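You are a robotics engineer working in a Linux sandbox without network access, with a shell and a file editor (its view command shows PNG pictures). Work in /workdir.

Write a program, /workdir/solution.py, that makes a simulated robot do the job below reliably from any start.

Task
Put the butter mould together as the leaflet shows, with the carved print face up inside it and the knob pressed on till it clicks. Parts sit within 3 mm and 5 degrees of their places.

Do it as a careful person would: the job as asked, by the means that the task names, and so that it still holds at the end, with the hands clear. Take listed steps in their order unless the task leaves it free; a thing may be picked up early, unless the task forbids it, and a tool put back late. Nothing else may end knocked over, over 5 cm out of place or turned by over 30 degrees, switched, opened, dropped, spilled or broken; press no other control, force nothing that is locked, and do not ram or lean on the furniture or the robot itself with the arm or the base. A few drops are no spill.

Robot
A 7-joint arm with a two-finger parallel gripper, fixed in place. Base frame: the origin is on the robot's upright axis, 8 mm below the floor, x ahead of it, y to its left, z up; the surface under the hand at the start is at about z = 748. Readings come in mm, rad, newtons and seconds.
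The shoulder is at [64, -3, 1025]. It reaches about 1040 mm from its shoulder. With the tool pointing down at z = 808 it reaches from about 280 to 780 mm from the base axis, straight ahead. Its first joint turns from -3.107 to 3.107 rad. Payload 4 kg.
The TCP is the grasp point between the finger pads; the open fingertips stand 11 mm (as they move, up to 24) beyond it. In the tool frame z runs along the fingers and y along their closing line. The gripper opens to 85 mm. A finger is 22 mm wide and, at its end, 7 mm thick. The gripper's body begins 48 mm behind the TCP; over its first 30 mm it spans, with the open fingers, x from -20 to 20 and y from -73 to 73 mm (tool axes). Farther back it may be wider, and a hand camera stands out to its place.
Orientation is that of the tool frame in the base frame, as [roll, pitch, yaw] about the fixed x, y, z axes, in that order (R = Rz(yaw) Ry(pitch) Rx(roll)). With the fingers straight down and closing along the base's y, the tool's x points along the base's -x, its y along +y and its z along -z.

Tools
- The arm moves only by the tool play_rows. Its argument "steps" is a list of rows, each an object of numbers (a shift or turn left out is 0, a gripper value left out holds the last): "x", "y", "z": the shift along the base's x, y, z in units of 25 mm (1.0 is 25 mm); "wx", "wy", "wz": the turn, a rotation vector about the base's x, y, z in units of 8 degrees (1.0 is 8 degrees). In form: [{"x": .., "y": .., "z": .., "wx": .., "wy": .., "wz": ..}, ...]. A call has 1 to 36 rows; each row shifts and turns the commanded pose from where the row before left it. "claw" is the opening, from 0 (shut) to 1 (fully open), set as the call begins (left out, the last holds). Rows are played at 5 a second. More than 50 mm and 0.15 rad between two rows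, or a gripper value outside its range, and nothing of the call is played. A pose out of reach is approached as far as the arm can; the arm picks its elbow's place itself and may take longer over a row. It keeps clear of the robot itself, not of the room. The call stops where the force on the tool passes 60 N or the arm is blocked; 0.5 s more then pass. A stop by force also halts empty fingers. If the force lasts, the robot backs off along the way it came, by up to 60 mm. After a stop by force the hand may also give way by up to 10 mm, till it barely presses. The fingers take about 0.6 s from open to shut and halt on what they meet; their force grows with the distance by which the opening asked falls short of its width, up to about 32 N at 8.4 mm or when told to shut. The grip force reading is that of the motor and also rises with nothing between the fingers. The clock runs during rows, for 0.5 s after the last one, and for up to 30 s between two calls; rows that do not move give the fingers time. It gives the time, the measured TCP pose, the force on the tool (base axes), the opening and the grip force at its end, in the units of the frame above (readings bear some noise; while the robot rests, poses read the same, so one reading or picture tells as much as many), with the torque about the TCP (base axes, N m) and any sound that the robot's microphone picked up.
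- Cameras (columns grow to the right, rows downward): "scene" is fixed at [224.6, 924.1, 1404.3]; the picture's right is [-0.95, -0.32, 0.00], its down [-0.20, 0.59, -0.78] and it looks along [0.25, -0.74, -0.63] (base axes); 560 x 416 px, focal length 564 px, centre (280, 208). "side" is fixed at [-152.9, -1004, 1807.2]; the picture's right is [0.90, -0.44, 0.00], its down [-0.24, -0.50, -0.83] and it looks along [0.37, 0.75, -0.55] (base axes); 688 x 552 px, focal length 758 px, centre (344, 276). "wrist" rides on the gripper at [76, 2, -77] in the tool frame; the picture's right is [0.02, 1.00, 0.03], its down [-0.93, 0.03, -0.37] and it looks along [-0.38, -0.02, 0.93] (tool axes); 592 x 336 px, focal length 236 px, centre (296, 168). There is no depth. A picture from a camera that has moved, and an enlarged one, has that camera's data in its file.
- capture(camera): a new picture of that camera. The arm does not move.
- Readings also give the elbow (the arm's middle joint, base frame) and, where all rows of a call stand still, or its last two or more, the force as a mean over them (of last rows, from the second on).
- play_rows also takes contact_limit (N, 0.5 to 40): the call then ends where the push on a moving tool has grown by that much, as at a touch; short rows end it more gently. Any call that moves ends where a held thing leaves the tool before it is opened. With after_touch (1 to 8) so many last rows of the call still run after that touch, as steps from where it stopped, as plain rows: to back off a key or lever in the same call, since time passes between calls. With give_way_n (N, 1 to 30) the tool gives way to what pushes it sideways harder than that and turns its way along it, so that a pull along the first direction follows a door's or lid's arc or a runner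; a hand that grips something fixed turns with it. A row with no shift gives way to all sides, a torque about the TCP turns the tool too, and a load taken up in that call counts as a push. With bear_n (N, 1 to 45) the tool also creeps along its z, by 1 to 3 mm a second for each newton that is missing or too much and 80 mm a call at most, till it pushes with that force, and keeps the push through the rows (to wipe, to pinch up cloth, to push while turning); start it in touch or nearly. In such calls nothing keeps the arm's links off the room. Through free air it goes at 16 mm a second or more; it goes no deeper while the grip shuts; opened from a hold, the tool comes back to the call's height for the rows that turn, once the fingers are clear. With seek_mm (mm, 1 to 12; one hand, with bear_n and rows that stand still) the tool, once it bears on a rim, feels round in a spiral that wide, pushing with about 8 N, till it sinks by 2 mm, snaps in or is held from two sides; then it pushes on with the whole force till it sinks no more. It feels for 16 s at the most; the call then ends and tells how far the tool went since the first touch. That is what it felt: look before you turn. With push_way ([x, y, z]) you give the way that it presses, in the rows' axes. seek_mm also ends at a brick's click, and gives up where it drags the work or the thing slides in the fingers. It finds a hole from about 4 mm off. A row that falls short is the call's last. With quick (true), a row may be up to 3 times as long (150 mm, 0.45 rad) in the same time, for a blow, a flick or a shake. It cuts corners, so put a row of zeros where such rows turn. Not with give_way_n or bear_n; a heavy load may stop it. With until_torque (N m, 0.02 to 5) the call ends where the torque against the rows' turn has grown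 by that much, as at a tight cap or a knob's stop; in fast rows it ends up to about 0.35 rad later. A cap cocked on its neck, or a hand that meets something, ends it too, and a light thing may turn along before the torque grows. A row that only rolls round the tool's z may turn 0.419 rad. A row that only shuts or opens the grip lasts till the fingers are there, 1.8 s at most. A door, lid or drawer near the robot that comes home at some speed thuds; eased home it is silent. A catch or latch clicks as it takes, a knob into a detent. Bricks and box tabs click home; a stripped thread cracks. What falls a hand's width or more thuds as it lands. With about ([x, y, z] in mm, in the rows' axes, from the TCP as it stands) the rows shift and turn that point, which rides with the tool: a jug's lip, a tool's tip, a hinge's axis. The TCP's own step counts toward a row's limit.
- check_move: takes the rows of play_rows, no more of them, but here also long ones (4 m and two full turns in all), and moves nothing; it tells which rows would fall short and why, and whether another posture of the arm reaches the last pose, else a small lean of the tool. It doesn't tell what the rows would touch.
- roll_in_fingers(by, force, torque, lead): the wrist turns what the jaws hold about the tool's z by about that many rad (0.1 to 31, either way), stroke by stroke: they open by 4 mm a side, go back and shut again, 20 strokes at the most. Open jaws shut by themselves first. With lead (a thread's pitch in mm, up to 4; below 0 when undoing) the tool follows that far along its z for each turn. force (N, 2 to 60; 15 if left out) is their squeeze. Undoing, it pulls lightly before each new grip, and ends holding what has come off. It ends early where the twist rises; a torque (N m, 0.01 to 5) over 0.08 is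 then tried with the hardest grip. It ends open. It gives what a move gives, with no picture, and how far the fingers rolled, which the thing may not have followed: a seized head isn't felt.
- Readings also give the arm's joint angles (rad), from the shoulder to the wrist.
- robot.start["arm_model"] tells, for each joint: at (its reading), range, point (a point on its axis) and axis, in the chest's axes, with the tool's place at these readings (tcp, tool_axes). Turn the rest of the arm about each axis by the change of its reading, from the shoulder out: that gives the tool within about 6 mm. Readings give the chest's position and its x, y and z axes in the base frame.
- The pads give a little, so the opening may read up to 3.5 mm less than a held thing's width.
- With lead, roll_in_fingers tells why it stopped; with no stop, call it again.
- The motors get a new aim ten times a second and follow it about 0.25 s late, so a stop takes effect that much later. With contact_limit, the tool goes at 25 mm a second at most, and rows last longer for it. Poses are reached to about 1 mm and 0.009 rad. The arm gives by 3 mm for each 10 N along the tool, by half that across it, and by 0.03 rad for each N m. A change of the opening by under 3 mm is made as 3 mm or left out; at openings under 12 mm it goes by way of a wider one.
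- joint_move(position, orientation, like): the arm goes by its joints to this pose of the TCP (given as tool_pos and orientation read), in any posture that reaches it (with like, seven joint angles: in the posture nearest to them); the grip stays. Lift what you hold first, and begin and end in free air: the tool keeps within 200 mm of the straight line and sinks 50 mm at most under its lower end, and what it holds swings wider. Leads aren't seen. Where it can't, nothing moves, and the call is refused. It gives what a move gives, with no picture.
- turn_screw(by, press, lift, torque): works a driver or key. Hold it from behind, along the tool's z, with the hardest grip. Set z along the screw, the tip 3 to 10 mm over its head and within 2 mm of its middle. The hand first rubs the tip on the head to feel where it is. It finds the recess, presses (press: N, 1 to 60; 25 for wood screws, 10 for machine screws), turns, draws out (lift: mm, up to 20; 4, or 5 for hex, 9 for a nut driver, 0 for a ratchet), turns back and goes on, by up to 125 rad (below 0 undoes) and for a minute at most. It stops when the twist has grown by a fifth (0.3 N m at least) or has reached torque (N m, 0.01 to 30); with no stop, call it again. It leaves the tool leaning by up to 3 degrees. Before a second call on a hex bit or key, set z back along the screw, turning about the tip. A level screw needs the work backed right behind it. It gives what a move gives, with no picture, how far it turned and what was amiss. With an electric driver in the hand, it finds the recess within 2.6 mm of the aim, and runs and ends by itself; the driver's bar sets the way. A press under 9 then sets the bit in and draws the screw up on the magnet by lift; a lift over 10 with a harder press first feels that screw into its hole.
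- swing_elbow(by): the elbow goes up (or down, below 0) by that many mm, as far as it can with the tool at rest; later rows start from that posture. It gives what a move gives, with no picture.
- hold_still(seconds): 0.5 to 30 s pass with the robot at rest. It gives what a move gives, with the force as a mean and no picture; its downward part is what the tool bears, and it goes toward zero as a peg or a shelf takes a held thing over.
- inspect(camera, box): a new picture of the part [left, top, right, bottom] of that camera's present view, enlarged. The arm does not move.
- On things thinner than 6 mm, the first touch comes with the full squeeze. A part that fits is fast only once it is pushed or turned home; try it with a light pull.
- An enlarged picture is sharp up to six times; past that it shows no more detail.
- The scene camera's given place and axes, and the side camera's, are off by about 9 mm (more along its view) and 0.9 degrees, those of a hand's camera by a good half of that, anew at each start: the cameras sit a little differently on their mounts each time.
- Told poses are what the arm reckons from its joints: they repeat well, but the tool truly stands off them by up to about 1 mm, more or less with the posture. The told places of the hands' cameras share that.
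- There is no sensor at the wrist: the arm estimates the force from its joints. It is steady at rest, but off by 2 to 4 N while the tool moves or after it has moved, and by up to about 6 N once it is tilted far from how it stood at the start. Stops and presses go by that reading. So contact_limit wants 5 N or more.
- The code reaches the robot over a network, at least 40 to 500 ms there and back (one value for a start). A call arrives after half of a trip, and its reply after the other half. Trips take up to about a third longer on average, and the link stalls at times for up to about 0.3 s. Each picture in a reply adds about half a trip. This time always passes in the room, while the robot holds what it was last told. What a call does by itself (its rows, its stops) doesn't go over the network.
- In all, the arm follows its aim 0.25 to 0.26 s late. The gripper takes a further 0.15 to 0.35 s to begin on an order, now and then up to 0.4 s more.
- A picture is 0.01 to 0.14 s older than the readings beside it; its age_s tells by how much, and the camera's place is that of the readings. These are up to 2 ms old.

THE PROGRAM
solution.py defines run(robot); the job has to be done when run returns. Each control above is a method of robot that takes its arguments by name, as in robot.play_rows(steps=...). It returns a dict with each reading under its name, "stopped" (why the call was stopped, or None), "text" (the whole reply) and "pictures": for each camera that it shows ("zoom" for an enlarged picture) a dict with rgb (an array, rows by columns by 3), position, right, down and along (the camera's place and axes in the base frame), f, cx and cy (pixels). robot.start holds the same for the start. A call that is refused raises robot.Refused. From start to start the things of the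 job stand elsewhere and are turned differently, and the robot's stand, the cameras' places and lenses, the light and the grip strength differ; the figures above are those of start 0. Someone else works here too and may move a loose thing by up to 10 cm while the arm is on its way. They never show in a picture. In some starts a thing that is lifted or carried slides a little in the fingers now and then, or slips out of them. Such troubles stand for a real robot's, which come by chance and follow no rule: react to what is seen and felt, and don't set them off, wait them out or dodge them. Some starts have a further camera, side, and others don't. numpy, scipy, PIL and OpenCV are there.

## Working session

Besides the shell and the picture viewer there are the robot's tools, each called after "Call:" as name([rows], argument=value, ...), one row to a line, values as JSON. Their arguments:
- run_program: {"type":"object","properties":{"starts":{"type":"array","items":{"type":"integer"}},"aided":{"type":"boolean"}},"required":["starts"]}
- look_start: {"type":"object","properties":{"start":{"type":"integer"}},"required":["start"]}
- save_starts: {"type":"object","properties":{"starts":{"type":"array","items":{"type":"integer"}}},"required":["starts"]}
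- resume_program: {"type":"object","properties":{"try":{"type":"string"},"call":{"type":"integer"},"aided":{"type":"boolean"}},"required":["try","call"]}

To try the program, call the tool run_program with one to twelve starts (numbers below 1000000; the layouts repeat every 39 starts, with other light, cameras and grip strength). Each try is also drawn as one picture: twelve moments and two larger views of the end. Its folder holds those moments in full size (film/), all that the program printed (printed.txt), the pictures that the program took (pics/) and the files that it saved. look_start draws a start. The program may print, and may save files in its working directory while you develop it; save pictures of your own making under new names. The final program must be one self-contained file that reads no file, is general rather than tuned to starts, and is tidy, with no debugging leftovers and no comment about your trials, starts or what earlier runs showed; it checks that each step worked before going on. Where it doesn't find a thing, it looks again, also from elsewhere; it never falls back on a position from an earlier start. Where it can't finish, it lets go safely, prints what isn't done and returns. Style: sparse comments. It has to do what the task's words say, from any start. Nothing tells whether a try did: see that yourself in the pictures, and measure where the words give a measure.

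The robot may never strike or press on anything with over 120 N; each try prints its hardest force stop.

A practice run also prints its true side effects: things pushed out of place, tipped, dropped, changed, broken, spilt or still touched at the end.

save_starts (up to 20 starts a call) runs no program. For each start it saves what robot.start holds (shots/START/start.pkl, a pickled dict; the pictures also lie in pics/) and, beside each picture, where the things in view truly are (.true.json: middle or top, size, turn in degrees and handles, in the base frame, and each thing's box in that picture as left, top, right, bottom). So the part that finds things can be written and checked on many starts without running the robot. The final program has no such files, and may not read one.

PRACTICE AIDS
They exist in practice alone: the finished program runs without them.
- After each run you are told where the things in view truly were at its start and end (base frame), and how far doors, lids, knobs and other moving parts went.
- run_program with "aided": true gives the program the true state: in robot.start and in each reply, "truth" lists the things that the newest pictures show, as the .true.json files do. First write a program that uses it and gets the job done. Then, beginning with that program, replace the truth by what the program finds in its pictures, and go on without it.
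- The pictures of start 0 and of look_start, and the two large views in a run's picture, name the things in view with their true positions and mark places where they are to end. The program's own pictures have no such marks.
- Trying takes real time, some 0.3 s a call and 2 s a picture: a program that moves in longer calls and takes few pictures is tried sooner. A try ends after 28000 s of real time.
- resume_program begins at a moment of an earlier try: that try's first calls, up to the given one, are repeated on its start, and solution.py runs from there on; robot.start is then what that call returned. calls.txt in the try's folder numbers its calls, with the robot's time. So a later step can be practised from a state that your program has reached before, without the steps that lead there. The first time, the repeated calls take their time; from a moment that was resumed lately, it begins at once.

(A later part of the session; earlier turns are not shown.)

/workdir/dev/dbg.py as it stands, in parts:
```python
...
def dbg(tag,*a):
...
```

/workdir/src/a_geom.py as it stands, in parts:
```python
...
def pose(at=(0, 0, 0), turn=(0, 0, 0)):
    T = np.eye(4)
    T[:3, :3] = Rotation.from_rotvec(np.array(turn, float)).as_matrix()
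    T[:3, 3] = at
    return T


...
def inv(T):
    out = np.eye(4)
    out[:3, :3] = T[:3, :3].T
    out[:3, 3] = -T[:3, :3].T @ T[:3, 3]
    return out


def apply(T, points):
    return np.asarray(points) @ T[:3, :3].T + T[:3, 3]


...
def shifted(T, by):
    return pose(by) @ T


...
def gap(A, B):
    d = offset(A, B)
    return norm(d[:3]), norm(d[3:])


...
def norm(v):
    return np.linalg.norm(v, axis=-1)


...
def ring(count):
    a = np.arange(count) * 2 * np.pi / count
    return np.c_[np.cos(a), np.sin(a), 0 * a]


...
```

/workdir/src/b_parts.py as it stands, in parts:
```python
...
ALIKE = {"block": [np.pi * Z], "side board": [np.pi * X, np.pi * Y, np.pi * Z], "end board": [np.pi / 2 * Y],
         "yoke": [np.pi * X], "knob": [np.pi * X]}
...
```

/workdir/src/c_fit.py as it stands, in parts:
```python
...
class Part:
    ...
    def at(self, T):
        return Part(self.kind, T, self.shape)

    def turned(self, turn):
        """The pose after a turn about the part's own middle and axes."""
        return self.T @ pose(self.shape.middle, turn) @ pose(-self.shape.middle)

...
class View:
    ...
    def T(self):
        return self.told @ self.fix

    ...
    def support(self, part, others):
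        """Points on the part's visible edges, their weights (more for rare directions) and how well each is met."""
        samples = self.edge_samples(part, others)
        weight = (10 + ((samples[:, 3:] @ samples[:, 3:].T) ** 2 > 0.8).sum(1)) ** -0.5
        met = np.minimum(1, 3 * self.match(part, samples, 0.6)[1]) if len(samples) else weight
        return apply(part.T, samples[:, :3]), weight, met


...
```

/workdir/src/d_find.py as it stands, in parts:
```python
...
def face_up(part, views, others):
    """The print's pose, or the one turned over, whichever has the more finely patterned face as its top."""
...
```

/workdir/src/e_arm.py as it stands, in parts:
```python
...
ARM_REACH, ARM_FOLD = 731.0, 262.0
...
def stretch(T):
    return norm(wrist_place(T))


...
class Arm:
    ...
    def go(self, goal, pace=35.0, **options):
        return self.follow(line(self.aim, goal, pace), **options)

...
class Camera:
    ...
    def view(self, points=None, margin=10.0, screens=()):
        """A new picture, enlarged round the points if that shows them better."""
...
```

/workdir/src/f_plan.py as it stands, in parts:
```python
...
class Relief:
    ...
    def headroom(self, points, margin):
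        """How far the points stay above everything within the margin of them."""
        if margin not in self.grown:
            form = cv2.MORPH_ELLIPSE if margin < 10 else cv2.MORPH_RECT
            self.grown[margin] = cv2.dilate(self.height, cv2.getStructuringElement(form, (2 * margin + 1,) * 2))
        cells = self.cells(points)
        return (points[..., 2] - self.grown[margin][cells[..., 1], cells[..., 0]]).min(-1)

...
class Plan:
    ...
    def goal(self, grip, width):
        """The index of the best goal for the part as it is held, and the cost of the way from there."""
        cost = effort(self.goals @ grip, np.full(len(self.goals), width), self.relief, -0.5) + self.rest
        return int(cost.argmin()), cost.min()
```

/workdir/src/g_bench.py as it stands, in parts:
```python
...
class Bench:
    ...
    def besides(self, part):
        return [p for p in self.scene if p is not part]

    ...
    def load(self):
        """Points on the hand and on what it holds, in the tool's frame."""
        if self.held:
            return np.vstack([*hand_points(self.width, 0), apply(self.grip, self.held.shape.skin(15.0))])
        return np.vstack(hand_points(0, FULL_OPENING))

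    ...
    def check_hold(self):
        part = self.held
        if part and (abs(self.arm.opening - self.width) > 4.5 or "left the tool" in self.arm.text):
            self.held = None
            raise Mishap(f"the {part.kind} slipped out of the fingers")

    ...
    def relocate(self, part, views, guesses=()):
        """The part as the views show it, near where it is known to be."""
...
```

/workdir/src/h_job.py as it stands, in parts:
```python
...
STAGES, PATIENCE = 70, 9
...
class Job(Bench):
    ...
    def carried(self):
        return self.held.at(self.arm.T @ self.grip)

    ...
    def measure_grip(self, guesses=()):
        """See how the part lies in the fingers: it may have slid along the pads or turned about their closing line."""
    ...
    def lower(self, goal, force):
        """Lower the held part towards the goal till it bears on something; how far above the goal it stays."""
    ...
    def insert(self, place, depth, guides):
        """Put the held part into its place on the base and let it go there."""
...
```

```bash
cd /workdir && cat dev/build.sh dev/dbg.py dev/wrap.py dev/data.py dev/l.sh dev/pics.py dev/sub.py dev/truth.py dev/save.sh; ls data runs | head -100; cat /tmp/u5.py /tmp/u2.py
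```

```text
#!/bin/bash
cd /workdir; cat src/*.py $@ > solution.py; python3 -c "import ast;ast.parse(open('/workdir/solution.py').read())"

np.set_printoptions(precision=3,suppress=True,linewidth=220)
KEEP=[]
def dbg(tag,*a):
    if tag=='job': globals()['JOB']=a[0]; return
    if tag=='low' and a[1]>a[2]: return
    if tag=='keep': return KEEP.append((len(REC.log),)+a)
    arm=JOB.arm; r=[x for x in REC.log if isinstance(x[2],dict) and 'tool_pos' in x[2]][-1][2]
    head='#%d %.0fs %s'%(len(REC.log),r['time_s'],tag)
    if len(a)==2 and isinstance(a[1],np.ndarray) and a[1].shape==(4,4):
        extra=[(k[:90],str(v)[:90]) for k,v in r.items() if k not in('stopped','text','time_s','tool_pos','orientation','wrist_force','wrist_torque','opening','grip_force','joint angles','elbow',"joints allow a turn about the tool's z of",'chest position','chest axes','pictures','truth','mean force') and 'by as much as was asked' not in str(v)]
        if tag=='travel' and a[0] and not extra: return
        d=offset(a[1],arm.T)
        print(head,'' if a[0] else 'FAIL',d[:3].round(1),d[3:],'STOP' if r['stopped'] else '','F',r['wrist_force'],'op',r['opening'],extra or '',r['joint angles'] if not a[0] else '')
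    else: print(head,*[round(x,2) if isinstance(x,float) else x for x in a])
NAMES={'mould base':'base','carved print':'print','dark yoke':'yoke','butter plunger':'plunger','plunger knob':'knob','draining block':'block','side board':'side board','end board':'end board'}

import pickle as _pk, os as _os, glob as _glob, json as _json, time as _time
def _loadpic(path):
    from PIL import Image
    d=_json.load(open(path[:-4]+'.json')); d={k:(np.array(v) if isinstance(v,list) else v) for k,v in d.items()}
    d['rgb']=np.array(Image.open(path).convert('RGB')); return d
class _Rec:
    """records calls; replays the first n calls of an earlier try"""
    def __init__(s,robot,src=None,n=0):
        s._r=robot; s.log=[]; s._old=[]; s.src=src
        if robot is not None: s.Refused=robot.Refused; s.start=robot.start
        else: s.Refused=type('Refused',(Exception,),{})
        if src:
            s.start,old=_pk.load(open(src+'/log.pkl','rb'))
            files=[f for f in sorted(_glob.glob(src+'/pics/*.png'),key=lambda f:int(_os.path.basename(f).split('_')[0])) if not _os.path.basename(f).startswith('000')]
            for name,kw,rep in old:
                if isinstance(rep,dict):
                    for c in rep['pictures']:
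                        if rep['pictures'][c] is None: rep['pictures'][c]=files.pop(0)
            s._old=old[:n] if n else old
    def __getattr__(s,name):
        def call(**kw):
            if len(s.log)<len(s._old):
                nm,_,rep=s._old[len(s.log)]
                if nm!=name and not {nm,name}<={'inspect','capture'}: raise SystemExit(f'replay mismatch at {len(s.log)+1}: {nm} vs {name}')
                s.log.append((nm,kw,rep))
                if not isinstance(rep,dict): raise s.Refused(rep)
                pics={c:_loadpic(f) for c,f in rep['pictures'].items()}
                if pics: p=next(iter(pics.values())); pics={'zoom':p,kw.get('camera'):p}
                return dict(rep,pictures=pics)
            if s._r is None: raise SystemExit('end of replay')
            try: rep=getattr(s._r,name)(**kw)
            except s.Refused as e:
                s.log.append((name,kw,str(e))); raise
            s.log.append((name,kw,dict(rep,pictures={c:None for c in rep.get('pictures',{})})))
            return rep
        return call
_run=run
RESUME=None
def run(robot):
    r=_Rec(robot,*(RESUME or ()))
    globals()['REC']=r; t=_time.process_time()
    import contextlib,io,sys
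    out=io.StringIO()
    try:
        with contextlib.redirect_stdout(out if robot is not None else sys.stdout): _run(r)
    finally:
        open('log.txt','w').write(out.getvalue()); print('\n'.join(l[:150] for l in out.getvalue().splitlines() if not l.startswith('#') or 'MISHAP' in l or 'FAIL' in l)[-900:])
        _pk.dump((r.start,r.log),open('log.pkl','wb')); _pk.dump(KEEP,open('keep.pkl','wb')); print('cpu %.0f s'%(_time.process_time()-t))
import sys,pickle,time,glob; sys.path.insert(0,'/workdir/dev')
from load import *; from pics import picmap; from draw import overlay; from mont import mont
g=lib(); g['dbg']=lambda *a:None; globals().update(g)
np.set_printoptions(precision=3,suppress=True,linewidth=200)
NAMES={'mould base':'base','carved print':'print','dark yoke':'yoke','butter plunger':'plunger','plunger knob':'knob','draining block':'block','side board':'side board','end board':'end board'}
class Run:
    def __init__(s,name):
        s.dir='/workdir/data/'+name if glob.glob('/workdir/data/'+name) else '/workdir/runs/'+name; s.keep=pickle.load(open(s.dir+'/keep.pkl','rb')); s.start,s.log=pickle.load(open(s.dir+'/log.pkl','rb')); s.map=picmap(s.dir)
        s.wrist=[n for n in s.map if s.log[n-1][1].get('camera')=='wrist']
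    def state(s,n):
        r=([s.start]+[r for _,_,r in s.log[:n] if isinstance(r,dict) and 'tool_pos' in r])[-1]
        return pose(r['tool_pos'],Rotation.from_euler('xyz',r['orientation']).as_rotvec()),r['opening'],r
    def view(s,n,fix=np.eye(4)):
        T,o,r=s.state(n); body=robot_body(T,o,np.array(r['elbow']))
        return View(pic(s.map[n]),fix,body[:2]) if n in s.wrist else View(pic(s.map[n]),fix,body,0.6)
    def truth(s,ns):
        return list({(t['name'],tuple(t['centre'])):t for n in ns for t in s.log[n-1][2].get('truth',[]) if t['name'] in NAMES}.values())
def true_part(t):
    p=Part(NAMES[t['name']],pose(t['centre'][:2]+t['foot_top_z'][:1],Z*t['yaw']*DEG)); p.tilt=t['tilt']
    if t['tilt']>45 and p.kind=='yoke': p.T=resting('yoke',-Y,t['yaw']*DEG,p.T[:3,3])
    return p
def reviews(r):
    """(call, views, scene, top, centre, radius) of each review"""
    last=None
    for k in r.keep:
        if k[1]=='survey': last=k[0]
        if k[1]=='review':
            n,_,scene,top,centre,radius,fix=k
            ns=[m for m in r.wrist if m<=last][-6:] if radius>1e4 else [m for m in r.wrist if m<=n][-4:]
            yield n,ns,fix,[Part(*p) for p in scene],top,centre,radius
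#!/bin/bash
# l.sh run from to [pattern]: log lines between call numbers
awk -v a=${2:-0} -v b=${3:-99999} '{ if (substr($1,1,1)=="#") n=substr($1,2)+0; if (n>=a && n<=b) print }' /workdir/runs/$1/log.txt | grep -E "${4:-.}" | sed -E 's/ +/ /g; s/\[ /[/g; s/ \]/]/g; s/(^|[ \[-])0\./\1./g' | cut -c1-${W:-170}
import sys,glob,os,pickle
def picmap(run):
    st,log=pickle.load(open(run+'/log.pkl','rb'))
    files=[f for f in sorted(glob.glob(run+'/pics/*.png')+glob.glob(run+'/shots/*.png'),key=lambda f:int(os.path.basename(f).split('_')[0])) if not os.path.basename(f).startswith('000')]
    m={}
    for i,(n,kw,r) in enumerate(log):
        if isinstance(r,dict) and r['pictures'] and files: m[i+1]=files.pop(0)
    return m
if __name__=='__main__':
    from mont import mont
    m=picmap(sys.argv[1]); ns=[max(k for k in m if k<=int(n)) for n in sys.argv[4:]]
    mont([m[n] for n in ns],'/tmp/m.png',int(sys.argv[2]),float(sys.argv[3]))
import glob
def sub(key,a,b):
    path=glob.glob('/workdir/src/'+key+'_*.py')[0] if len(key)==1 else key
    s=open(path).read(); assert s.count(a)==1,(path,a,s.count(a)); open(path,'w').write(s.replace(a,b))
import json,pickle,os
def things(s):
    T={}
    for c in ['scene','wrist','side']:
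        try:
            for t in json.load(open(f'/workdir/shots/{s}/pics/000_{c}.true.json'))['things']:
                T[(t['name'],tuple(t['centre']))]=t
        except FileNotFoundError: pass
    return [T[k] for k in sorted(T)]
def start(s): return pickle.load(open(f'/workdir/shots/{s}/start.pkl','rb'))
#!/bin/bash
# copies runs (pictures and logs) to data/
mkdir -p /workdir/data; for d in /workdir/runs/$1_*; do n=$(basename $d); mkdir -p /workdir/data/$n; cp -r $d/pics /workdir/data/$n/shots; cp $d/*.pkl $d/log.txt /workdir/data/$n/; done
data:
017_start39
017_start42
017_start45
017_start49
017_start51
017_start56
017_start60
017_start75
019_start39
019_start42
019_start45
020_start1
020_start13
020_start17
020_start18
020_start2
020_start21
020_start4
020_start45

runs:
002_start1
004_start1
005_start1
007_start1
008_start0
008_start17
009_start2
010_start4
011_start4
012_start4
013_start0
014_start0
015_start4
016_start0
016_start1
016_start2
016_start3
016_start5
016_start6
017_start39
017_start42
017_start45
017_start49
017_start51
017_start56
017_start60
017_start75
018_start39
018_start42
018_start45
019_start39
019_start42
019_start45
020_start1
020_start13
020_start17
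020_start18
020_start2
020_start21
020_start4
020_start45
import sys; sys.path.insert(0,'/workdir/dev')
from data import *
from truth import things
def ev(part,views,others):
    out=[]
    for T in [part.T]+[part.turned(t) for t in ALIKE[part.kind]]:
        out.append([v.support(part.at(T),others) for v in views])
    return out
def pair(a,b,base):
    tot=0
    for (pa,wa,ma),(pb,wb,mb) in zip(a,b):
        if not len(pa) or not len(pb): continue
        d=norm(pa[:,None]-pb[None])>1.3
        tot+=(ma[d.all(1)]-base).sum()-(mb[d.all(0)]-base).sum()
    return tot
def show(tag,part,views,others):
    e=ev(part,views,others); return tag+' '+' / '.join(' '.join('%.0f'%pair(e[0],x,b) for x in e[1:]) for b in (.35,.5))
for d in sorted(glob.glob('/workdir/data/0[12][09]_*')):
    name=d.split('/')[-1]; s=int(name.split('start')[1]); r=Run(name); n,ns,fix,scene,top,_,_=next(reviews(r)); views=[r.view(m,fix) for m in ns]
    parts=scene+[true_part(t) for t in things(s%39) if t['name'] in NAMES and t['name']!='mould base']
    dz=scene[0].middle[2]-[t['centre'][2] for t in things(s%39) if t['name']=='mould base'][0]
    for p in parts[1:]: p.T=shifted(p.T,dz*Z)
    for p in [p for p in parts if p.kind=='side board']:
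        if all(q.kind!='block' or norm(q.middle-p.middle)>100 for q in parts):
            e=min((q for q in parts if q.kind=='end board'),key=lambda q:norm(q.middle-p.middle)); parts.append(min((Part('block',p.T@T@pose((0,-55,-9))) for T in SAME['block']),key=lambda b:norm(b.middle-e.middle)))
    for it in range(2):
        for v in views: align(v,parts,(8,.02),(8,6,4,3,2,1.2,.7))
        for p in parts[1:]: fit([p],views,parts)
    line=[show('S',p,views,[q for q in parts if q is not p]) for p in parts if p.kind=='side board']
    seen=set()
    for k in r.keep:
        if k[1]=='grip' and k[2]=='side board':
            n,_,kind,T,tool,fix,sfix,sc=k; sc=[Part(*p) for p in sc]; key=str([p.middle.round(-1) for p in sc if p.kind==kind])
            if key in seen or sfix is None: continue
            seen.add(key); p=Part(kind,T); vs=[r.view(n-1,fix),r.view(n,sfix)]; align(vs[1],sc,(1.5,.001),(4,3,2,1),[p])
            p=refind(p,vs,sc,tool,(2,.7,2,.006,.03,.008),[(-21,0,-12,0,-.9,0),(21,0,42,0,.9,0)])
            line+=[show('W',p,vs[:1],sc),show('C',p,vs[1:],sc)]
    print(s,' | '.join(line),flush=True)
import sys; sys.path.insert(0,'/workdir/dev')
from data import *
out=[]
for name in sys.argv[1:]:
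    r=Run(name); R=list(reviews(r)); n,ns,fix,scene,top,_,_=R[0]; views=[r.view(m,fix) for m in ns]; parts=R[1][3]
    print(top.round().astype(int)[:,:2].tolist())
    out+=[overlay(g,v,parts,up=1) for v in views]
mont(out,'/tmp/m.png',3,0.85)
```

View /workdir/start0/pics/000_scene.png

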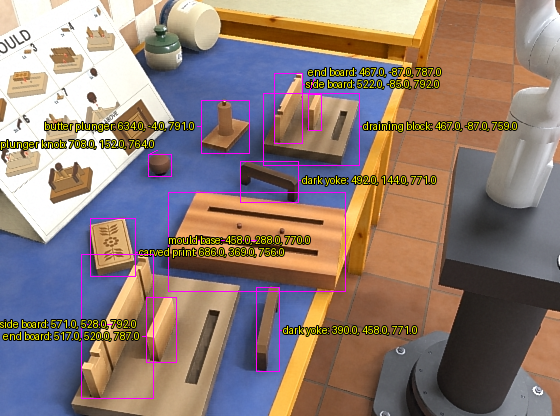

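```bash
cd /workdir && for r in 020_start18 020_start21 020_start17; do echo == $r; W=220 dev/l.sh $r 0 9999 "FAIL|MISHAP|Looking|draw in|posture"; done; W=200 dev/l.sh 020_start4 | head -150
```

```text
== 020_start18
#36 104s down FAIL [1.5 .9 10.] [.001 .01 .003] STOP F [-1.3, 1.7, 1.5] op 72.4 [.15, .97, -.176, 1.243, .176, .953, 1.285]
Looking again: the fingers didn't get round the print.
#36 104s MISHAP
#189 407s draw in [49.176 183.526 .] 5.21 -55.0
#191 411s travel FAIL [-27.7 -100.7 -.6] [.005 -.001 .005] F [-1.3, .2, -1.5] op 14.0 [('out of reach, approached as far as the arm can', 'row 5 (row 5: joint 4 at its end (1 is at the shoulder); short by 9.0 mm and .0 r
Looking again: the arm didn't get where it was sent.
#191 411s MISHAP
== 020_start21
#31 77s draw in [-38.637 -10.353 .] -49.96 -88.88
#137 244s travel FAIL [-.6 .4 11.1] [.008 -.088 -.009] F [1.0, -.7, -.1] op 12.0 [('out of reach, approached as far as the arm can', 'row 1 (row 1: joint 6 at its end (1 is at the shoulder); short by 4.0 mm and .035 rad)
Looking again: the arm didn't get where it was sent.
#137 244s MISHAP
Looking again: the end board didn't lie well in the fingers.
#168 312s MISHAP
#260 457s draw in [20. . .] -68.96 -88.94
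== 020_start17
#2 10s posture [.136, .337, -.131, 1.588, .047, 1.22, -.278]
#270 558s travel FAIL [4.2 25.2 -27.7] [-.115 -.154 .86] F [.5, 2.1, .4] op 85.3 [('out of reach, approached as far as the arm can', 'row 12 (row 12: joint 6, 7 at its end (1 is at the shoulder); short by 1.0 mm and .052
#2 10s posture [.141, .335, -.124, 1.59, .044, 1.218, -.271]
#14 32s bases [np.float64(0.92), np.float64(0.92), np.float64(0.39)] [490.489 157.178 762.377]
#27 64s cal [-5.206 1.326 -10.066 .002 .002 .005] .9
#27 64s tracked [.047 .52 .221 . . .] .91 255.27
#27 64s upright leaflet [849. 238. 874.] .87
#27 64s upright block [447. -123. 752.] .79
#27 64s upright block [424. 476. 753.] .76
#27 64s upright side board [479. 473. 786.] .82
#27 64s upright side board [502. -120. 785.] .79
#27 64s upright plunger [680. 40. 785.] .84
#27 64s upright print [667. 251. 750.] .86
#27 64s upright end board [447. -123. 779.] .85
#27 64s upright end board [424. 475. 780.] .82
#27 64s upright yoke [626. -148. 764.] .81
#27 64s upright yoke [674. 429. 765.] .75
#27 64s upright knob [350. 167. 757.] .85
#27 64s known 0 placed; missing []
#28 64s onlooker .89 [-4.046 -2.657 14.551 .009 -.006 -.006]
#31 92s look print [-.332 -.849 -1.024 .002 .001 .001] .89 lean .03 .5
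#33 98s down [-.2 .6 -.] [-.004 -.001 -.] F [-.6, .1, .7] op 72.4 
#33 98s settled [-.197 .574 -.032 -.004 -.001 -.] 0
#34 100s shut [-.1 .3 .3] [-.001 . -.] F [-.6, .3, .8] op 57.6 
#37 102s inhand [-.402 -.763 .541 .002 -.002 -.] .88 [288.]
#37 102s goal 0 2 .07 [. . 1.] [486.757 159.029 777.491]
#40 107s inhand [.049 .346 .106 -. -.005 -.001] .87 [288.]
#41 107s mould [-.205 -.567 -.362 -. -. -.] .93 [.001 -.017 -.184 . -. .] .93
#43 112s settled [-.073 .096 12.234 -.001 . -.002] 1
#44 114s lower [.2 -.4 -1.] [-.001 .003 -.002] F [-2.9, -2.5, 2.9] op 57.6 
#49 119s placed print [-.032 -.361 -1.238 . .007 -.005] .93
#52 126s look side board [-.099 -.215 -.553 .002 -.001 .] .89 lean .19 .37
#54 133s down [-.1 -.2 -.7] [-. -.002 .002] F [-1.0, -.9, 1.2] op 26.4 
#54 133s settled [-.092 -.209 -.749 -. -.002 .002] 0
#55 135s shut [-.1 -.3 -.3] [-. -.002 .003] F [-.8, -1.2, 1.7] op 12.0 
#58 137s inhand [-.201 .24 .182 -.011 -.002 -.001] .9 [864.]
#58 137s goal 0 2 .07 [. . 1.] [522.276 161.897 767.428]
#61 142s inhand [-.41 .082 .116 -.003 -.003 -.] .92 [864.]
#62 142s mould [.303 -.215 -.279 . . .001] .91 [-.046 -.039 -.142 . -. -.] .87
#66 148s settled [-.336 -.192 14.191 .004 .002 -.001] 3
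#67 150s lower [.2 -.1 -.2] [-.001 . -.001] F [.0, -1.3, 7.1] op 12.0 
#72 157s placed side board [.155 .186 -.833 .001 -.004 .] .9
#76 168s look side board [.353 -1.085 .061 .001 -.001 .002] .9 lean .02 .48
#78 174s down [-.5 -.1 -.5] [-.003 .003 -.003] F [.5, -1.0, 2.2] op 26.4 
#78 174s settled [-.537 -.061 -.454 -.003 .003 -.003] 0
#79 176s shut [-.3 -.1 -.3] [-.003 .002 .006] F [.9, -1.8, 1.9] op 12.0 
#82 178s inhand [.21 -.041 .759 .008 .003 -.005] .92 [864.]
#82 178s goal 0 1 .14 [-. -. 1.] [450.815 156.01 767.39]
#85 183s inhand [.35 -.452 -.329 .004 .003 .001] .92 [864.]
#86 183s mould [.031 -.429 -.296 . . -.] .9 [-.033 .347 -.129 . . .001] .83
#92 192s settled [.502 .201 14.002 .005 -.003 .002] 4
#93 194s lower [.5 -2.1 3.9] [.009 -.007 -.] STOP F [-.8, -.7, 1.9] op 12.0 
#94 195s lower [.5 -1.2 -.7] [.005 -.007 -.] F [-2.5, .7, 4.7] op 12.0 
#99 202s placed side board [.91 -1.02 .104 .001 -.008 .001] .92
#102 211s look end board [-.239 -.221 .277 . -. -.007] .89 lean .34 .23
#104 218s down [.2 -.5 -.2] [. .005 .004] F [-.2, .3, 1.1] op 26.4 
#104 218s settled [.227 -.488 -.156 . .005 .004] 0
#105 220s shut [.4 -.4 .] [. .005 .002] F [.5, .4, 1.1] op 12.0 
#108 221s inhand [.642 .067 -.035 .002 .004 -.001] .86 [864.]
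#108 221s goal 1 8 .0 [-. .001 1.] [491.794 97.901 777.347]
#111 227s rival .73 .78
#111 227s inhand [-.95 -.191 -1.454 -.001 -.005 -.001] .78 [864.]
#112 227s mould [-.185 .078 -.224 . -. .004] .83 [-.059 -.12 -.35 -. -.001 -.001] .83
#118 237s settled [-.074 .869 63.703 .003 -.005 .002] 4
#119 241s lower [-.5 .2 2.2] [.002 -.005 .002] F [-4.0, -2.2, 11.4] op 12.0 
#120 243s lower [-.4 .2 2.1] [.002 -.008 .002] F [-2.5, -1.6, 7.9] op 12.0 
#122 243s inhand [.103 -.086 1.314 -. -.008 .001] .87 [864.]
#123 246s rub 2 0 [1. .5 .5] [.003 .002 .001] F [-4.4, -1.7, 5.8] op 12.0 
#124 247s rub -2 0 [-.3 .5 .6] [.003 -.002 .001] F [1.3, -1.3, 4.5] op 12.0 
#125 249s rub 0 1.6 [-.2 .7 .5] [-. -. -.001] F [-1.3, -2.9, 6.2] op 12.0 
#126 250s rub 0 -1.6 [-.1 .3 .5] [.005 -.001 .003] F [-1.8, .0, 5.8] op 12.0 
#127 252s rub 3.5 0 [1.6 .6 .5] [-.001 .008 -.001] F [-5.9, -2.1, 6.8] op 12.0 
#128 254s rub -3.5 0 [-.2 .4 .6] [.002 -.002 -.001] F [2.2, -1.2, 4.4] op 12.0 
#129 256s rub -2 2.6 [-.1 .7 .5] [-.002 -.001 -.001] F [1.4, -3.8, 4.6] op 12.0 
#130 257s rub 2 2.6 [.5 .9 .5] [-.003 .003 -.003] F [-4.4, -5.3, 7.2] op 12.0 
#131 259s rub 2 -2.6 [1.5 .3 .7] [.004 .003 .003] F [-3.9, 1.0, 6.7] op 12.0 
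#132 261s rub -2 -2.6 [.2 -.6 .6] [.002 .001 -.001] F [.4, 1.5, 5.1] op 12.0 
#135 264s inhand [.743 .051 -.044 .002 .002 -.001] .72 [864.]
#136 264s mould [.075 -.649 -.118 . -. -.] .9 [-.12 .028 -.184 . . -.001] .89
#138 269s settled [-.14 -.195 64.225 .003 .002 -.004] 1
#139 273s lower [.7 .1 .4] [.002 -.001 -.003] F [-2.0, .3, 5.7] op 12.0 
#144 280s placed end board [-.41 .133 .303 .01 -.001 -.004] .93
#147 285s look end board [.422 -.32 -.06 . . .005] .89 lean .51 .28
#149 292s down [.1 .2 -.5] [-.002 .003 -.005] F [-.6, -1.6, .8] op 26.4 
#149 292s settled [.075 .194 -.467 -.002 .003 -.005] 0
#150 294s shut [.2 .2 -.3] [-.002 .003 -.005] F [-.5, -1.5, .9] op 12.0 
#153 296s inhand [.23 -.274 -.801 -.005 -.006 .004] .75 [864.]
#153 296s goal 1 4 .01 [-. .001 1.] [481.486 219.172 777.395]
#156 302s rival .68 .76
#156 302s inhand [.564 -.166 -1.505 -. .001 .001] .76 [864.]
#157 302s mould [.043 .067 -.173 .001 -. -.003] .85 [-.18 -.197 -.287 . . .001] .9
#159 307s settled [-.321 -.195 63.248 -.004 .002 -.003] 1
#160 312s lower [-.2 .6 1.6] [-.004 .004 -.003] F [-3.4, -1.9, 10.3] op 12.0 
#161 313s lower [-.2 .8 1.6] [-.003 . -.003] F [-4.2, -1.6, 9.5] op 12.0 
#166 320s placed end board [-.21 .376 .288 -.007 .002 -.001] .85
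#169 326s look yoke [.043 -.482 .204 .001 -. .002] .81 lean .26 .47
#171 333s down [.3 1. .1] [-.003 .002 .001] F [-.2, .4, 1.3] op 28.1 
#173 335s settled [-.18 -.744 -.233 -.003 .002 .001] 2
#174 338s shut [-.2 -.7 -.3] [.002 .009 .001] F [-1.0, .2, .4] op 14.0 
#177 340s inhand [.66 .037 -.2 .001 -.003 .] .85 [288.]
#177 340s goal 0 4 .0 [. -.001 1.] [493.434 77.975 804.299]
#180 344s inhand [.066 .078 -.585 .002 .001 .003] .78 [288.]
#181 344s mould [.001 .091 .087 . -. .] .92 [-.171 .19 -.125 . . -.001] .93
#182 348s settled [.251 -.209 36.534 -.002 .001 .006] 0
#183 351s lower [.6 -.2 .7] [-.004 .002 .004] F [-1.8, -1.4, 6.8] op 14.0 
#188 358s placed yoke [-.108 .329 .401 .005 .001 .005] .83
#191 363s look yoke [-.673 .203 -.31 . -.001 -.005] .78 lean 7.62 .94
#193 370s down [1. .3 .1] [.002 .001 .] F [-1.6, .6, -.3] op 27.6 
#194 372s settled [.417 -.366 .588 .002 .001 .] 1
#195 374s shut [.3 -.4 .5] [.002 .001 .] F [-1.6, .8, -1.0] op 14.0 
#198 376s inhand [-.575 .111 .552 -.001 -.002 .003] .79 [240.]
#198 376s goal 1 2 .06 [-. .001 1.] [479.977 239.286 804.393]
#201 381s inhand [-.306 -.021 -.773 -.003 -. .003] .74 [252.]
#202 381s mould [-.053 -.157 -.127 -. . .002] .83 [-.211 .365 -.475 . -. -.003] .92
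#208 391s settled [.284 .179 36.622 -.003 -.006 -.004] 4
#209 394s lower [. .4 .9] [-.001 -.003 -.003] F [-2.8, -1.8, 9.8] op 14.0 
#214 400s placed yoke [-.065 .367 .598 -.004 .001 -.002] .8
#217 406s look plunger [-.19 -.778 -.752 -. -. .003] .87 lean 7.39 .76
#219 413s down [-.2 -.7 .2] [-.001 -.002 -.002] F [-2.3, .1, 1.4] op 42.0 
#219 413s settled [-.185 -.74 .203 -.001 -.002 -.002] 0
#220 415s shut [-.1 -.6 .5] [-.002 -.005 -.002] F [-2.6, .3, 3.1] op 28.1 
#223 417s inhand [-.27 -.11 .146 -.001 .016 .004] .8 [564.]
#223 417s goal 0 2 .06 [.001 . 1.] [486.583 158.946 793.326]
#226 422s inhand [-.404 .192 -.377 .001 -.018 -.002] .75 [588.]
#227 422s mould [.46 -.064 .42 -. . .002] .78 [.145 .18 -.095 . . -.001] .72
#228 426s settled [-.159 -.219 47.882 .002 .005 -.002] 0
#229 429s lower [-.7 .1 -.5] [.002 .005 -.002] F [-3.0, .5, 3.7] op 28.1 
#234 436s placed plunger [.675 .226 -.014 .003 -.003 -.002] .87
#237 442s low side view .51 .6
#237 442s look knob [-.332 -1.034 -.566 .001 .001 .] .8 lean 7.51 .85
#239 449s down [.4 .2 .4] [-.001 .002 .001] F [-1.8, 1.3, 2.2] op 56.0 
#239 449s settled [.434 .165 .397 -.001 .002 .001] 0
#240 451s shut [.8 .3 -.] [-.001 .002 -.001] F [-1.6, 1.3, 1.7] op 40.8 
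#243 453s inhand [.144 .377 -.072 .001 .009 .026] .73 [408.]
#243 453s goal 6 12 .06 [-.001 -. 1.] [487.07 158.91 868.868]
#246 460s inhand [.116 .086 -.921 . -.006 -.003] .74 [420.]
#247 460s mould [.488 .021 .408 -. -. .001] .79 [.043 .025 -.197 . -. -.003] .75
#251 467s settled [.219 -.235 15.696 -.001 .004 -.004] 3
#252 469s lower [.5 -. 1.3] [.001 .002 -.004] F [-2.3, -.8, 8.4] op 40.8 
#253 470s lower [.5 .1 1.3] [.001 .002 -.004] F [-2.1, -.9, 8.4] op 40.8 
#258 476s placed knob [.246 .367 1.155 .003 -.002 -.] .76
#260 482s settled [-.749 -.155 10.223 -.001 -.002 -.002] 0
#261 484s touch [-.8 -.1 1.8] [-.002 -. -.002] STOP F [-.9, 1.1, 2.2] op .0 
#262 487s press [.3 .3 -1.5] [-.003 -.004 -.002] F [-6.2, -.8, 25.2] op .0 [('heard', 'snap')] 
#272 511s tracked [.121 -.322 .125 -. .001 -.001] .88 86.95
#272 511s reviewed print [. . . . . .] .0 .0
#272 511s reviewed side board [-.689 .136 -.009 .001 .014 -.001] .89 97.03
#272 511s reviewed side board [-.273 .19 -.496 .003 .001 .] .92 95.12
#272 511s reviewed end board [-.775 .392 -.295 .01 -.005 .002] .91 41.77
#272 511s reviewed end board [.043 -.14 -.907 -.001 .009 -.003] .93 42.46
#272 511s reviewed yoke [.364 -.027 .149 -.001 -.013 .007] .9 106.0
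#272 511s reviewed yoke [.197 .529 .293 .01 -.009 .] .9 107.69
```

```bash
cd /workdir && W=170 dev/l.sh 020_start21 100 170; echo; W=170 dev/l.sh 020_start18 28 40;  W=170 dev/l.sh 020_start18 183 200
```

```text
#101 193s down [. -.4 -.4] [-.001 . -.003] F [.3, -.6, .0] op 26.4 
#101 193s settled [.005 -.41 -.381 -.001 . -.003] 0
#102 194s shut [.4 -.2 .] [-.001 . -.003] F [-.5, -.5, .0] op 12.0 
#105 196s inhand [-.096 -.047 .631 .001 .016 -.003] .86 [864.]
#105 196s goal 1 8 .01 [. -.001 1.] [580.346 135.984 775.805]
#108 201s inhand [.404 -.24 -.65 -.003 .002 .005] .85 [864.]
#109 201s mould [.584 -1.078 -.357 -. -. -.001] .89 [-.26 -.045 -.495 -. .001 .001] .88
#115 208s settled [-.35 -.832 63.746 -.001 -.001 -.001] 4
#116 212s lower [-. -.6 .7] [-.002 -.005 -.002] F [-1.7, -.2, 5.4] op 12.0 
#121 219s placed end board [-.009 -.222 -.594 .024 -.009 .] .92
#124 224s look end board [-1.122 1.49 .038 . . .006] .89 lean 25.23 2.5
#126 230s down [-1.1 .1 .7] [-.002 . .003] F [.8, -.7, -.5] op 34.0 
#127 231s settled [.402 .077 .759 -.002 . .003] 1
#128 233s shut [.4 -. .8] [-.002 . .003] F [.3, -.4, .9] op 12.0 
#131 235s inhand [.662 .082 -1.757 -.039 .003 -.028] .78 [672.]
#131 235s goal 1 4 1.26 [. -.001 1.] [602.286 254.932 775.709]
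#135 242s rival .63 .76
#135 242s inhand [-2.528 -.093 2.122 .002 -.066 .01] .76 [612.]
#136 242s mould [-1.338 .163 .568 -. -. .001] .85 [.095 .034 .382 -.001 -.001 .] .83
#137 244s travel FAIL [-.6 .4 11.1] [.008 -.088 -.009] F [1.0, -.7, -.1] op 12.0 [('out of reach, approached as far as the arm can', 'row 1 (row 1: joint 6 at its end (1 
Looking again: the arm didn't get where it was sent.
#137 244s MISHAP
#140 256s inhand [-1.352 .611 1.834 -.004 -.007 .001] .72 [564.]
#141 258s settled [-.133 -.077 8.209 .002 .002 .004] 0
#142 260s lower [.7 -.5 3.3] [-. .002 .003] STOP F [-1.8, -.3, -.9] op 12.0 
#143 261s lower [1.2 -.7 3.3] [-. .002 .003] STOP F [-1.1, -.2, -.3] op 12.0 
#155 288s tracked [-.842 -.244 -.093 . -. .] .97 87.91
#155 288s reviewed print [.059 .581 -.942 -.004 -.023 .002] .9 49.83
#155 288s reviewed side board [.44 -.368 -.357 -.004 -.005 .003] .92 134.57
#155 288s reviewed side board [-.164 -.194 -.473 -.004 .001 .] .88 136.28
#155 288s reviewed end board [.56 .089 -.27 .008 .003 -.003] .92 47.28
#155 288s known 4 placed; missing []
#158 295s look end board [.717 .204 -.073 -. -. .002] .77 lean .27 .24
#160 301s down [.8 -.3 .7] [. .003 -.] F [.0, -.6, .2] op 26.4 
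#160 301s settled [.781 -.333 .683 . .003 -.] 0
#161 303s shut [.8 -.3 1.] [. .002 -.] F [.1, -.5, .3] op 12.0 
#164 305s rival .42 .88
#164 305s inhand [1.742 .048 26.947 .007 .003 .] .88 [204.]
#165 306s lower [1.8 -.6 -.9] [.006 -.003 -.] F [.8, -1.3, 2.0] op 12.0 
Looking again: the end board didn't lie well in the fingers.
#168 312s MISHAP

#28 65s cal [1.44 3.875 7.512 .004 .003 .004] .93
#28 65s tracked [.668 1.164 -.251 . . .002] .88 247.71
#28 65s upright leaflet [823. 376. 873.] .89
#28 65s upright block [501. 570. 751.] .77
#28 65s upright block [504. -36. 750.] .77
#28 65s upright side board [558. -33. 783.] .82
#28 65s upright side board [542. 607. 784.] .79
#28 65s upright plunger [743. 76. 783.] .77
#28 65s upright print [636. 141. 747.] .94
#28 65s upright end board [503. -37. 778.] .88
#28 65s upright end board [501. 570. 779.] .81
#28 65s upright yoke [364. -40. 762.] .89
#28 65s upright yoke [335. 587. 762.] .83
#28 65s upright knob [346. 382. 755.] .79
#28 65s known 0 placed; missing []
#29 65s onlooker .91 [-3.958 -8.284 -8.055 .004 .011 .012]
#33 95s look print [-.187 -.298 -.695 -.001 -. -.] .93 lean .15 .52
#36 104s down FAIL [1.5 .9 10.] [.001 .01 .003] STOP F [-1.3, 1.7, 1.5] op 72.4 [.15, .97, -.176, 1.243, .176, .953, 1.285]
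Looking again: the fingers didn't get round the print.
#36 104s MISHAP
#185 396s look yoke [-2.441 -1.608 .407 . -.001 -.007] .73 lean .15 .49
#187 404s down [-.8 -.8 -.5] [-.002 .002 .004] F [-1.8, .6, .3] op 27.6 
#188 405s settled [.251 .142 -.495 -.002 .002 .004] 1
#189 407s shut [.3 .1 -.4] [-.002 .002 .004] F [-.6, .6, .1] op 14.0 
#189 407s draw in [49.176 183.526 .] 5.21 -55.0
#191 411s travel FAIL [-27.7 -100.7 -.6] [.005 -.001 .005] F [-1.3, .2, -1.5] op 14.0 [('out of reach, approached as far as the arm can', 'row 5 (row 5: joint 4 at its en
Looking again: the arm didn't get where it was sent.
#191 411s MISHAP
#195 424s inhand [-.371 -.355 1.52 -.001 -.007 -.001] .74 [216.]
#196 427s settled [-.149 .13 7.596 -.001 -.001 .001] 0
#197 428s lower [.3 -.2 -1.] [.001 .002 .001] F [1.2, 1.1, 5.2] op 14.0 
```

```bash
cd /workdir && for r in runs/020_* runs/019_*; do echo == $r; W=120 dev/l.sh $(basename $r) 0 9999 " lower| placed| rub" | awk '{ if ($3=="lower") {printf "%s%s ", $6, ($10=="STOP"?"S":"")} else if ($3=="rub") {printf "r"} else {print "->", $4, $5}}' | tr -d ']' | sed -E 's/\[.*//' | tr '\n' '|'; echo; done
```

```text
== runs/020_start1
-> 0 placed;|-> 0 placed;|-> 0 placed;|-.5 -> print |4.3S -.3 -> side board|-> 2 placed;|-> 2 placed;|-> 2 placed;|-> 2 placed;|
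== runs/020_start13
-> 0 placed;|-> 0 placed;|-> 0 placed;|-.9 -> print |-.5 -> side board|
== runs/020_start17
-> 0 placed;|-1.7 -> print |-.9 -> side board|4.S -.6 -> side board|. -> end board|-. -> end board|1.3 1.3 -> yoke |-1.1 1.1 1.1 -> yoke |-.2 -> plunger |.6 -> knob |-> 9 placed;|
== runs/020_start18
-> 0 placed;|-> 0 placed;|-.8 -> print |-.3 -> side board|-.1 -> side board|.3 -> end board|2. 2. rrrrrrrrrr60.2S 1.5 1.5 -> end board|-1. -> 5 placed;|-.5 -> yoke |.9 -> yoke |.9 -> yoke |-.6 -> plunger |2. 2. -> knob |-> 9 placed;|
== runs/020_start2
-> 0 placed;|-> 0 placed;|-1.1 -> print |-.3 -> side board|.4 12.9S 12.8S 4.9S 4.9S 9.6S rrrrrrrrrr-. -> side board|2.5 2.5 rrrrrrrrrr1.6 1.6 -> end board|1.5 1.5 -> end board|5.9S 5.4S 7.9S 5.S 4.2S 4.2S 4.8S 4.6S 7.4S 5.3S 4.6S 7.8S 5.3S 4.2S 4.3S 6.6S 5.4 3.4S 3.1 5. 1.6 1.6 7.2S .9S .9S -> 5 placed;|6.7S 5.9S 5.5S 5.5S 4.8S 4.3S 5.7S 5.S 6.2S 5.2S 4.4S 4.5S 6.4S 4.7S 4.1S 5.4S 4.3S 3.8S 6.3S 4.6S 3.7S 3.1 4.9 3.6S 3.7S .3S -> 5 placed;|5.8S 5.3S 9.1S 5.S 4.3S 3.4 1.2 1.2 -> yoke |-> 5 placed;|10.4S 10.S 10.1S 8.2S 7.5S 6.6S 6.2S 6.9S 5.4S 5.2S 7.3S 5.4S 4.8S 7.5S 6.S 5.1S 4.5S 5.5S 4.3S 3.4S 3.4S 6.S 5.1S 4.1S 4.2S 5.1S 4.2S 3.2S 2.9S .1 -> 5 placed;|5.2S 4.9S 8.S 6.1S 5.4S 8.7S 5.7S 5.2S 7.1S 6.1S 5.8S 8.7S 6.2S 5.9S 6.2S 5.6S 5.1S 4.6S 5.5S 5.3S 5.7S 5.2S 5.3S 5.S 5.9S 5.5S 5.7S 5.S -.4 -> 5 placed;|6.4S 5.6S 5.2S 5.8S 4.9S 4.6S 5.4S 4.9S 6.2S 5.1S 4.5S 11.7S 10.9S 10.9S 7.3S 6.5S 6.3S 5.4S 4.4S 4.6S 6.6S 5.7S 2.9S 2.7S -> 5 placed;|4.9S 4.7S 5.1S 4.6S 5.3S 5.S 5.2S 4.8S 6.4S 5.5S 5.1S 8.1S 7.8S 7.1S 6.3S 5.8S 6.S 5.6S 5.5S 5.S 6.2S 4.8S 4.1S 4.7S 3.8S 3.2 4.3 4.2 .2S -> 4 placed;|-.4 -> side board|6.S 5.6S 7.2S 5.5S 4.6S 4.4S 5.2S 4.1S 3.3S 3.1S 3.9S 3.2 7.7S 7.4S rrrrrrrrrr8.3S 8.S rrrrrrrrrr-.2 -> 5 placed;|6.5S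 5.7S 4.9S 4.7S 5.1S 4.9S 6.2S 5.3S 4.9S 6.1S 5.S 4.4S 6.4S 5. 2.9S 2.7 4.3 4.1 4.2 1.4 1.3 -> yoke |-> 5 placed;|6.S 5.4S 6.S 5.6S 7.1S 5.S 4.9S 7.5S 5.7S 5.1S 7.1S 6.6S 6.1S 5.4S 4.8S 5.S 4.S 3.S 2.4 5.1 1. .8 -> yoke |
== runs/020_start21
-> 0 placed;|-.5 -> print |-.6 -> side board|-.6 -> side board|.7 -> end board|3.3S 3.3S -> 4 placed;|-.9 -> 4 placed;|1.9 1.9 rrrrrrrrrr2.7 2.7 rrrrrrrrrr1.7 1.7 -> end board|-> end board|1.1 1.1 -> yoke |1.3 1.3 -> yoke |.2 -> plunger |.7 -> knob |-> 9 placed;|
== runs/020_start4
-> 0 placed;|-1. -> print |-.2 -> side board|3.9S -.7 -> side board|2.2 2.1 rrrrrrrrrr.4 -> end board|1.6 1.6 -> end board|.7 -> yoke |.9 -> yoke |-.5 -> plunger |1.3 1.3 -> knob |-> 9 placed;|
== runs/020_start45
-> 0 placed;|5.9S -.6 -> print |-.4S -> side board|4.1S 3.9S 3.7S -1.3 -> side board|-> 3 placed;|.2 -> end board|.2 -> end board|.2 -> yoke |.9 -> yoke |.1 -> plunger |1. 1. -> knob |-> 9 placed;|
== runs/019_start39
-> 0 placed;|-1. -> print |-1.1 -> side board|.4 -> side board|-.4 -> end board|.2 -> end board|.6 -> yoke |1.5 1.5 -> yoke |-.1 -> plunger |.7 -> knob |-> 8 placed;|-> 8 placed;|-> 8 placed;|-> 8 placed;|-> 8 placed;|-> 8 placed;|-> 8 placed;|-> 8 placed;|-> 8 placed;|-> 8 placed;|
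== runs/019_start42
-> 0 placed;|-.8 -> print |-.3 -> side board|-. -> side board|2.1S 2.1S rrrrrrrrrr1. -> end board|.3 -> end board|.2 -> yoke |1. 1. -> yoke |. -> plunger |1.1 1.1 -> knob |-> 8 placed;|-> 8 placed;|-> 8 placed;|-> 8 placed;|-> 8 placed;|-> 8 placed;|-> 8 placed;|-> 8 placed;|-> 8 placed;|-> 8 placed;|
== runs/019_start45
-> 0 placed;|-1. -> print |-.3 -> side board|3.9S -1.2 -> side board|.5 -> end board|.9 -> end board|.9 -> yoke |-> 6 placed;|-> 6 placed;|-> 6 placed;|-> 6 placed;|
```

```bash
cd /workdir && python3 - <<'E'
import pickle
st,log=pickle.load(open('runs/020_start18/log.pkl','rb'))
for n in (34,35,36): print(log[n-1][2]['stopped'], log[n-1][2]['tool_pos'], log[n-1][2]['wrist_force'])
import sys; sys.path.insert(0,'dev'); from sub import sub
sub('d','''        if part.kind == "print":
            part.T = face_up(part, self.views, self.known)
''','''        if part.kind == "print":
            part.T = face_up(part, self.views, self.known)
        if part.kind == "side board":
            part.T = way_round(part, self.views, self.known)
''')
sub('d','''def refind(''','''def way_round(part, views, others, margin=0.0):
    """The side board's pose, or a turned one if its grooves and notches are better met by more than the margin."""
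    def edges(T):
        return [view.support(part.at(T), others) for view in views]

    def lead(T):
        total = 8 * (T[2, 2] - part.T[2, 2])
        for (ours, _, met), (theirs, _, matched) in zip(edges(T), present):
            apart = norm(ours[:, None] - theirs) > 1.3
            total += (met[apart.all(1)] - 0.35).sum() - (matched[apart.all(0)] - 0.35).sum()
        return total

    present, rivals = edges(part.T), [part.turned(turn) for turn in ALIKE[part.kind]]
    dbg("way round", np.round([lead(T) for T in rivals]), margin)
    return [part.T, *rivals][np.argmax([margin, *map(lead, rivals)])]


def refind(''')
sub('g','''    def relocate(self, part, views, guesses=()):''','''    def relocate(self, part, views):''')
sub('g','''        return refind(part, views, self.besides(part), pose(part.middle), slack, span, guesses, 0.8)''',
'''        found = refind(part, views, self.besides(part), pose(part.middle), slack, span, enough=0.8)
        if part.kind == "side board":
            found.T = way_round(found, views, self.besides(part), 25)
        return found''')
sub('h','''self.relocate(part, views, [part.turned(np.pi * Z)] * (part.kind == "side board"))''','''self.relocate(part, views)''')
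sub('e','''    def rise(self''','''    def feel_way(self, goal, pace, force):
        """Go towards the goal till something holds the tool back for good; tells whether it got there."""
        for _ in range(5):
            before = self.T
            if self.go(goal, pace, contact_limit=force):
                return True
            if gap(before, self.T)[0] < 1.5 or "left the tool" in self.text:
                break
        return False

    def rise(self''')
sub('h','''any(arm.go(tool, 10.0, contact_limit=12) for _ in range(2))''','''arm.feel_way(tool, 10.0, 12)''')
sub('h','''        height = self.carried.T[2, 3] - goal[2, 3]
        for _ in range(6):
            arm.go(shifted(arm.aim, (goal[2, 3] - 3 - (arm.aim @ self.grip)[2, 3]) * Z), 4.0, contact_limit=force)
            dbg("lower", True, goal @ inv(self.grip))
            self.check_hold()
            height, before = self.carried.T[2, 3] - goal[2, 3], height
            if height < 1.0 or before - height < 0.7:
                break
        return height
''','''        arm.feel_way(shifted(arm.aim, (goal[2, 3] - 3 - (arm.aim @ self.grip)[2, 3]) * Z), 4.0, force)
        dbg("lower", True, goal @ inv(self.grip))
        self.check_hold()
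        return self.carried.T[2, 3] - goal[2, 3]
''')
sub('h','''        home = 4.0 if self.held.kind == "knob" else 1.8
        for _ in range(4):
            if self.lower(seat, 12) < home:
                return True
            expected = self.carried
            self.measure_grip()
            if norm(self.carried.corners - expected.corners).max() > 2.5:
''','''        for attempt in range(3):
            if self.lower(seat, 12) < NEARLY_HOME.get(self.held.kind, 2.5):
                return True
            expected = self.carried
            self.measure_grip()
            if attempt == 0 and norm(self.carried.corners - expected.corners).max() > 2:
''')
sub('h','''STAGES, PATIENCE''','''NEARLY_HOME = {"end board": 6.0, "plunger": 6.0, "knob": 4.0}
STAGES, PATIENCE''')
sub('h','''        load, shifts = apply(self.arm.T, self.load()) + 6 * Z, [0 * Z]
        for way in ring(24):
            shifts += itertools.takewhile(lambda shift: relief.headroom(load + shift, 18) > 3, np.outer(range(10, 200, 10), way))
''','''        load, shifts = apply(self.arm.T, self.load()) + 6 * Z, [0 * Z]

        def open_way(shift):
            return relief.headroom(load + shift, 18) > 3 and 300 < stretch(shifted(self.arm.T, shift)) < ARM_REACH - 3

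        for way in ring(24):
            shifts += itertools.takewhile(open_way, np.outer(range(10, 200, 10), way))
''')
E
dev/build.sh dev/dbg.py dev/wrap.py
```

```text
None [636.3, 141.6, 830.7] [-0.2, 0.6, -0.5]
stopped in row 9: the force on the tool changed by as much as was asked; the commanded pose now lies on the row's line, as far along as the tool got [636.3, 141.3, 770.4] [-2.0, 1.0, 1.1]
stopped in row 3: the force on the tool changed by as much as was asked; the commanded pose now lies on the row's line, as far along as the tool got [637.4, 141.7, 770.3] [-1.3, 1.7, 1.5]
```

```bash
cd /workdir && W=170 dev/l.sh 020_start18 37 56
```

```text
#47 129s tracked [.61 .386 .135 . . .] .87 145.39
#47 129s reviewed block [.13 -.141 -.05 . -. -.] .89 103.55
#47 129s reviewed side board [-.161 -.17 -.333 -. . -.001] .85 128.56
#47 129s reviewed plunger [.187 .208 -.103 .001 -. -.] .82 127.53
#47 129s rival .15 .38
#47 129s reviewed print [-13.904 -17.009 .082 -. -. -.089] .38 79.62
#47 129s upright print [615. 95. 747.] .82
#47 129s known 0 placed; missing []
#51 142s look print [-.588 -.246 -.538 -.001 . -.002] .91 lean .09 .51
#53 149s down [.3 .3 .8] [-. .002 .002] F [-.9, -.6, 1.4] op 72.4 
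#53 149s settled [.271 .339 .816 -. .002 .002] 0
#54 151s shut [.5 .3 1.2] [.002 -. .002] F [-1.2, -.8, 1.6] op 57.6 
```

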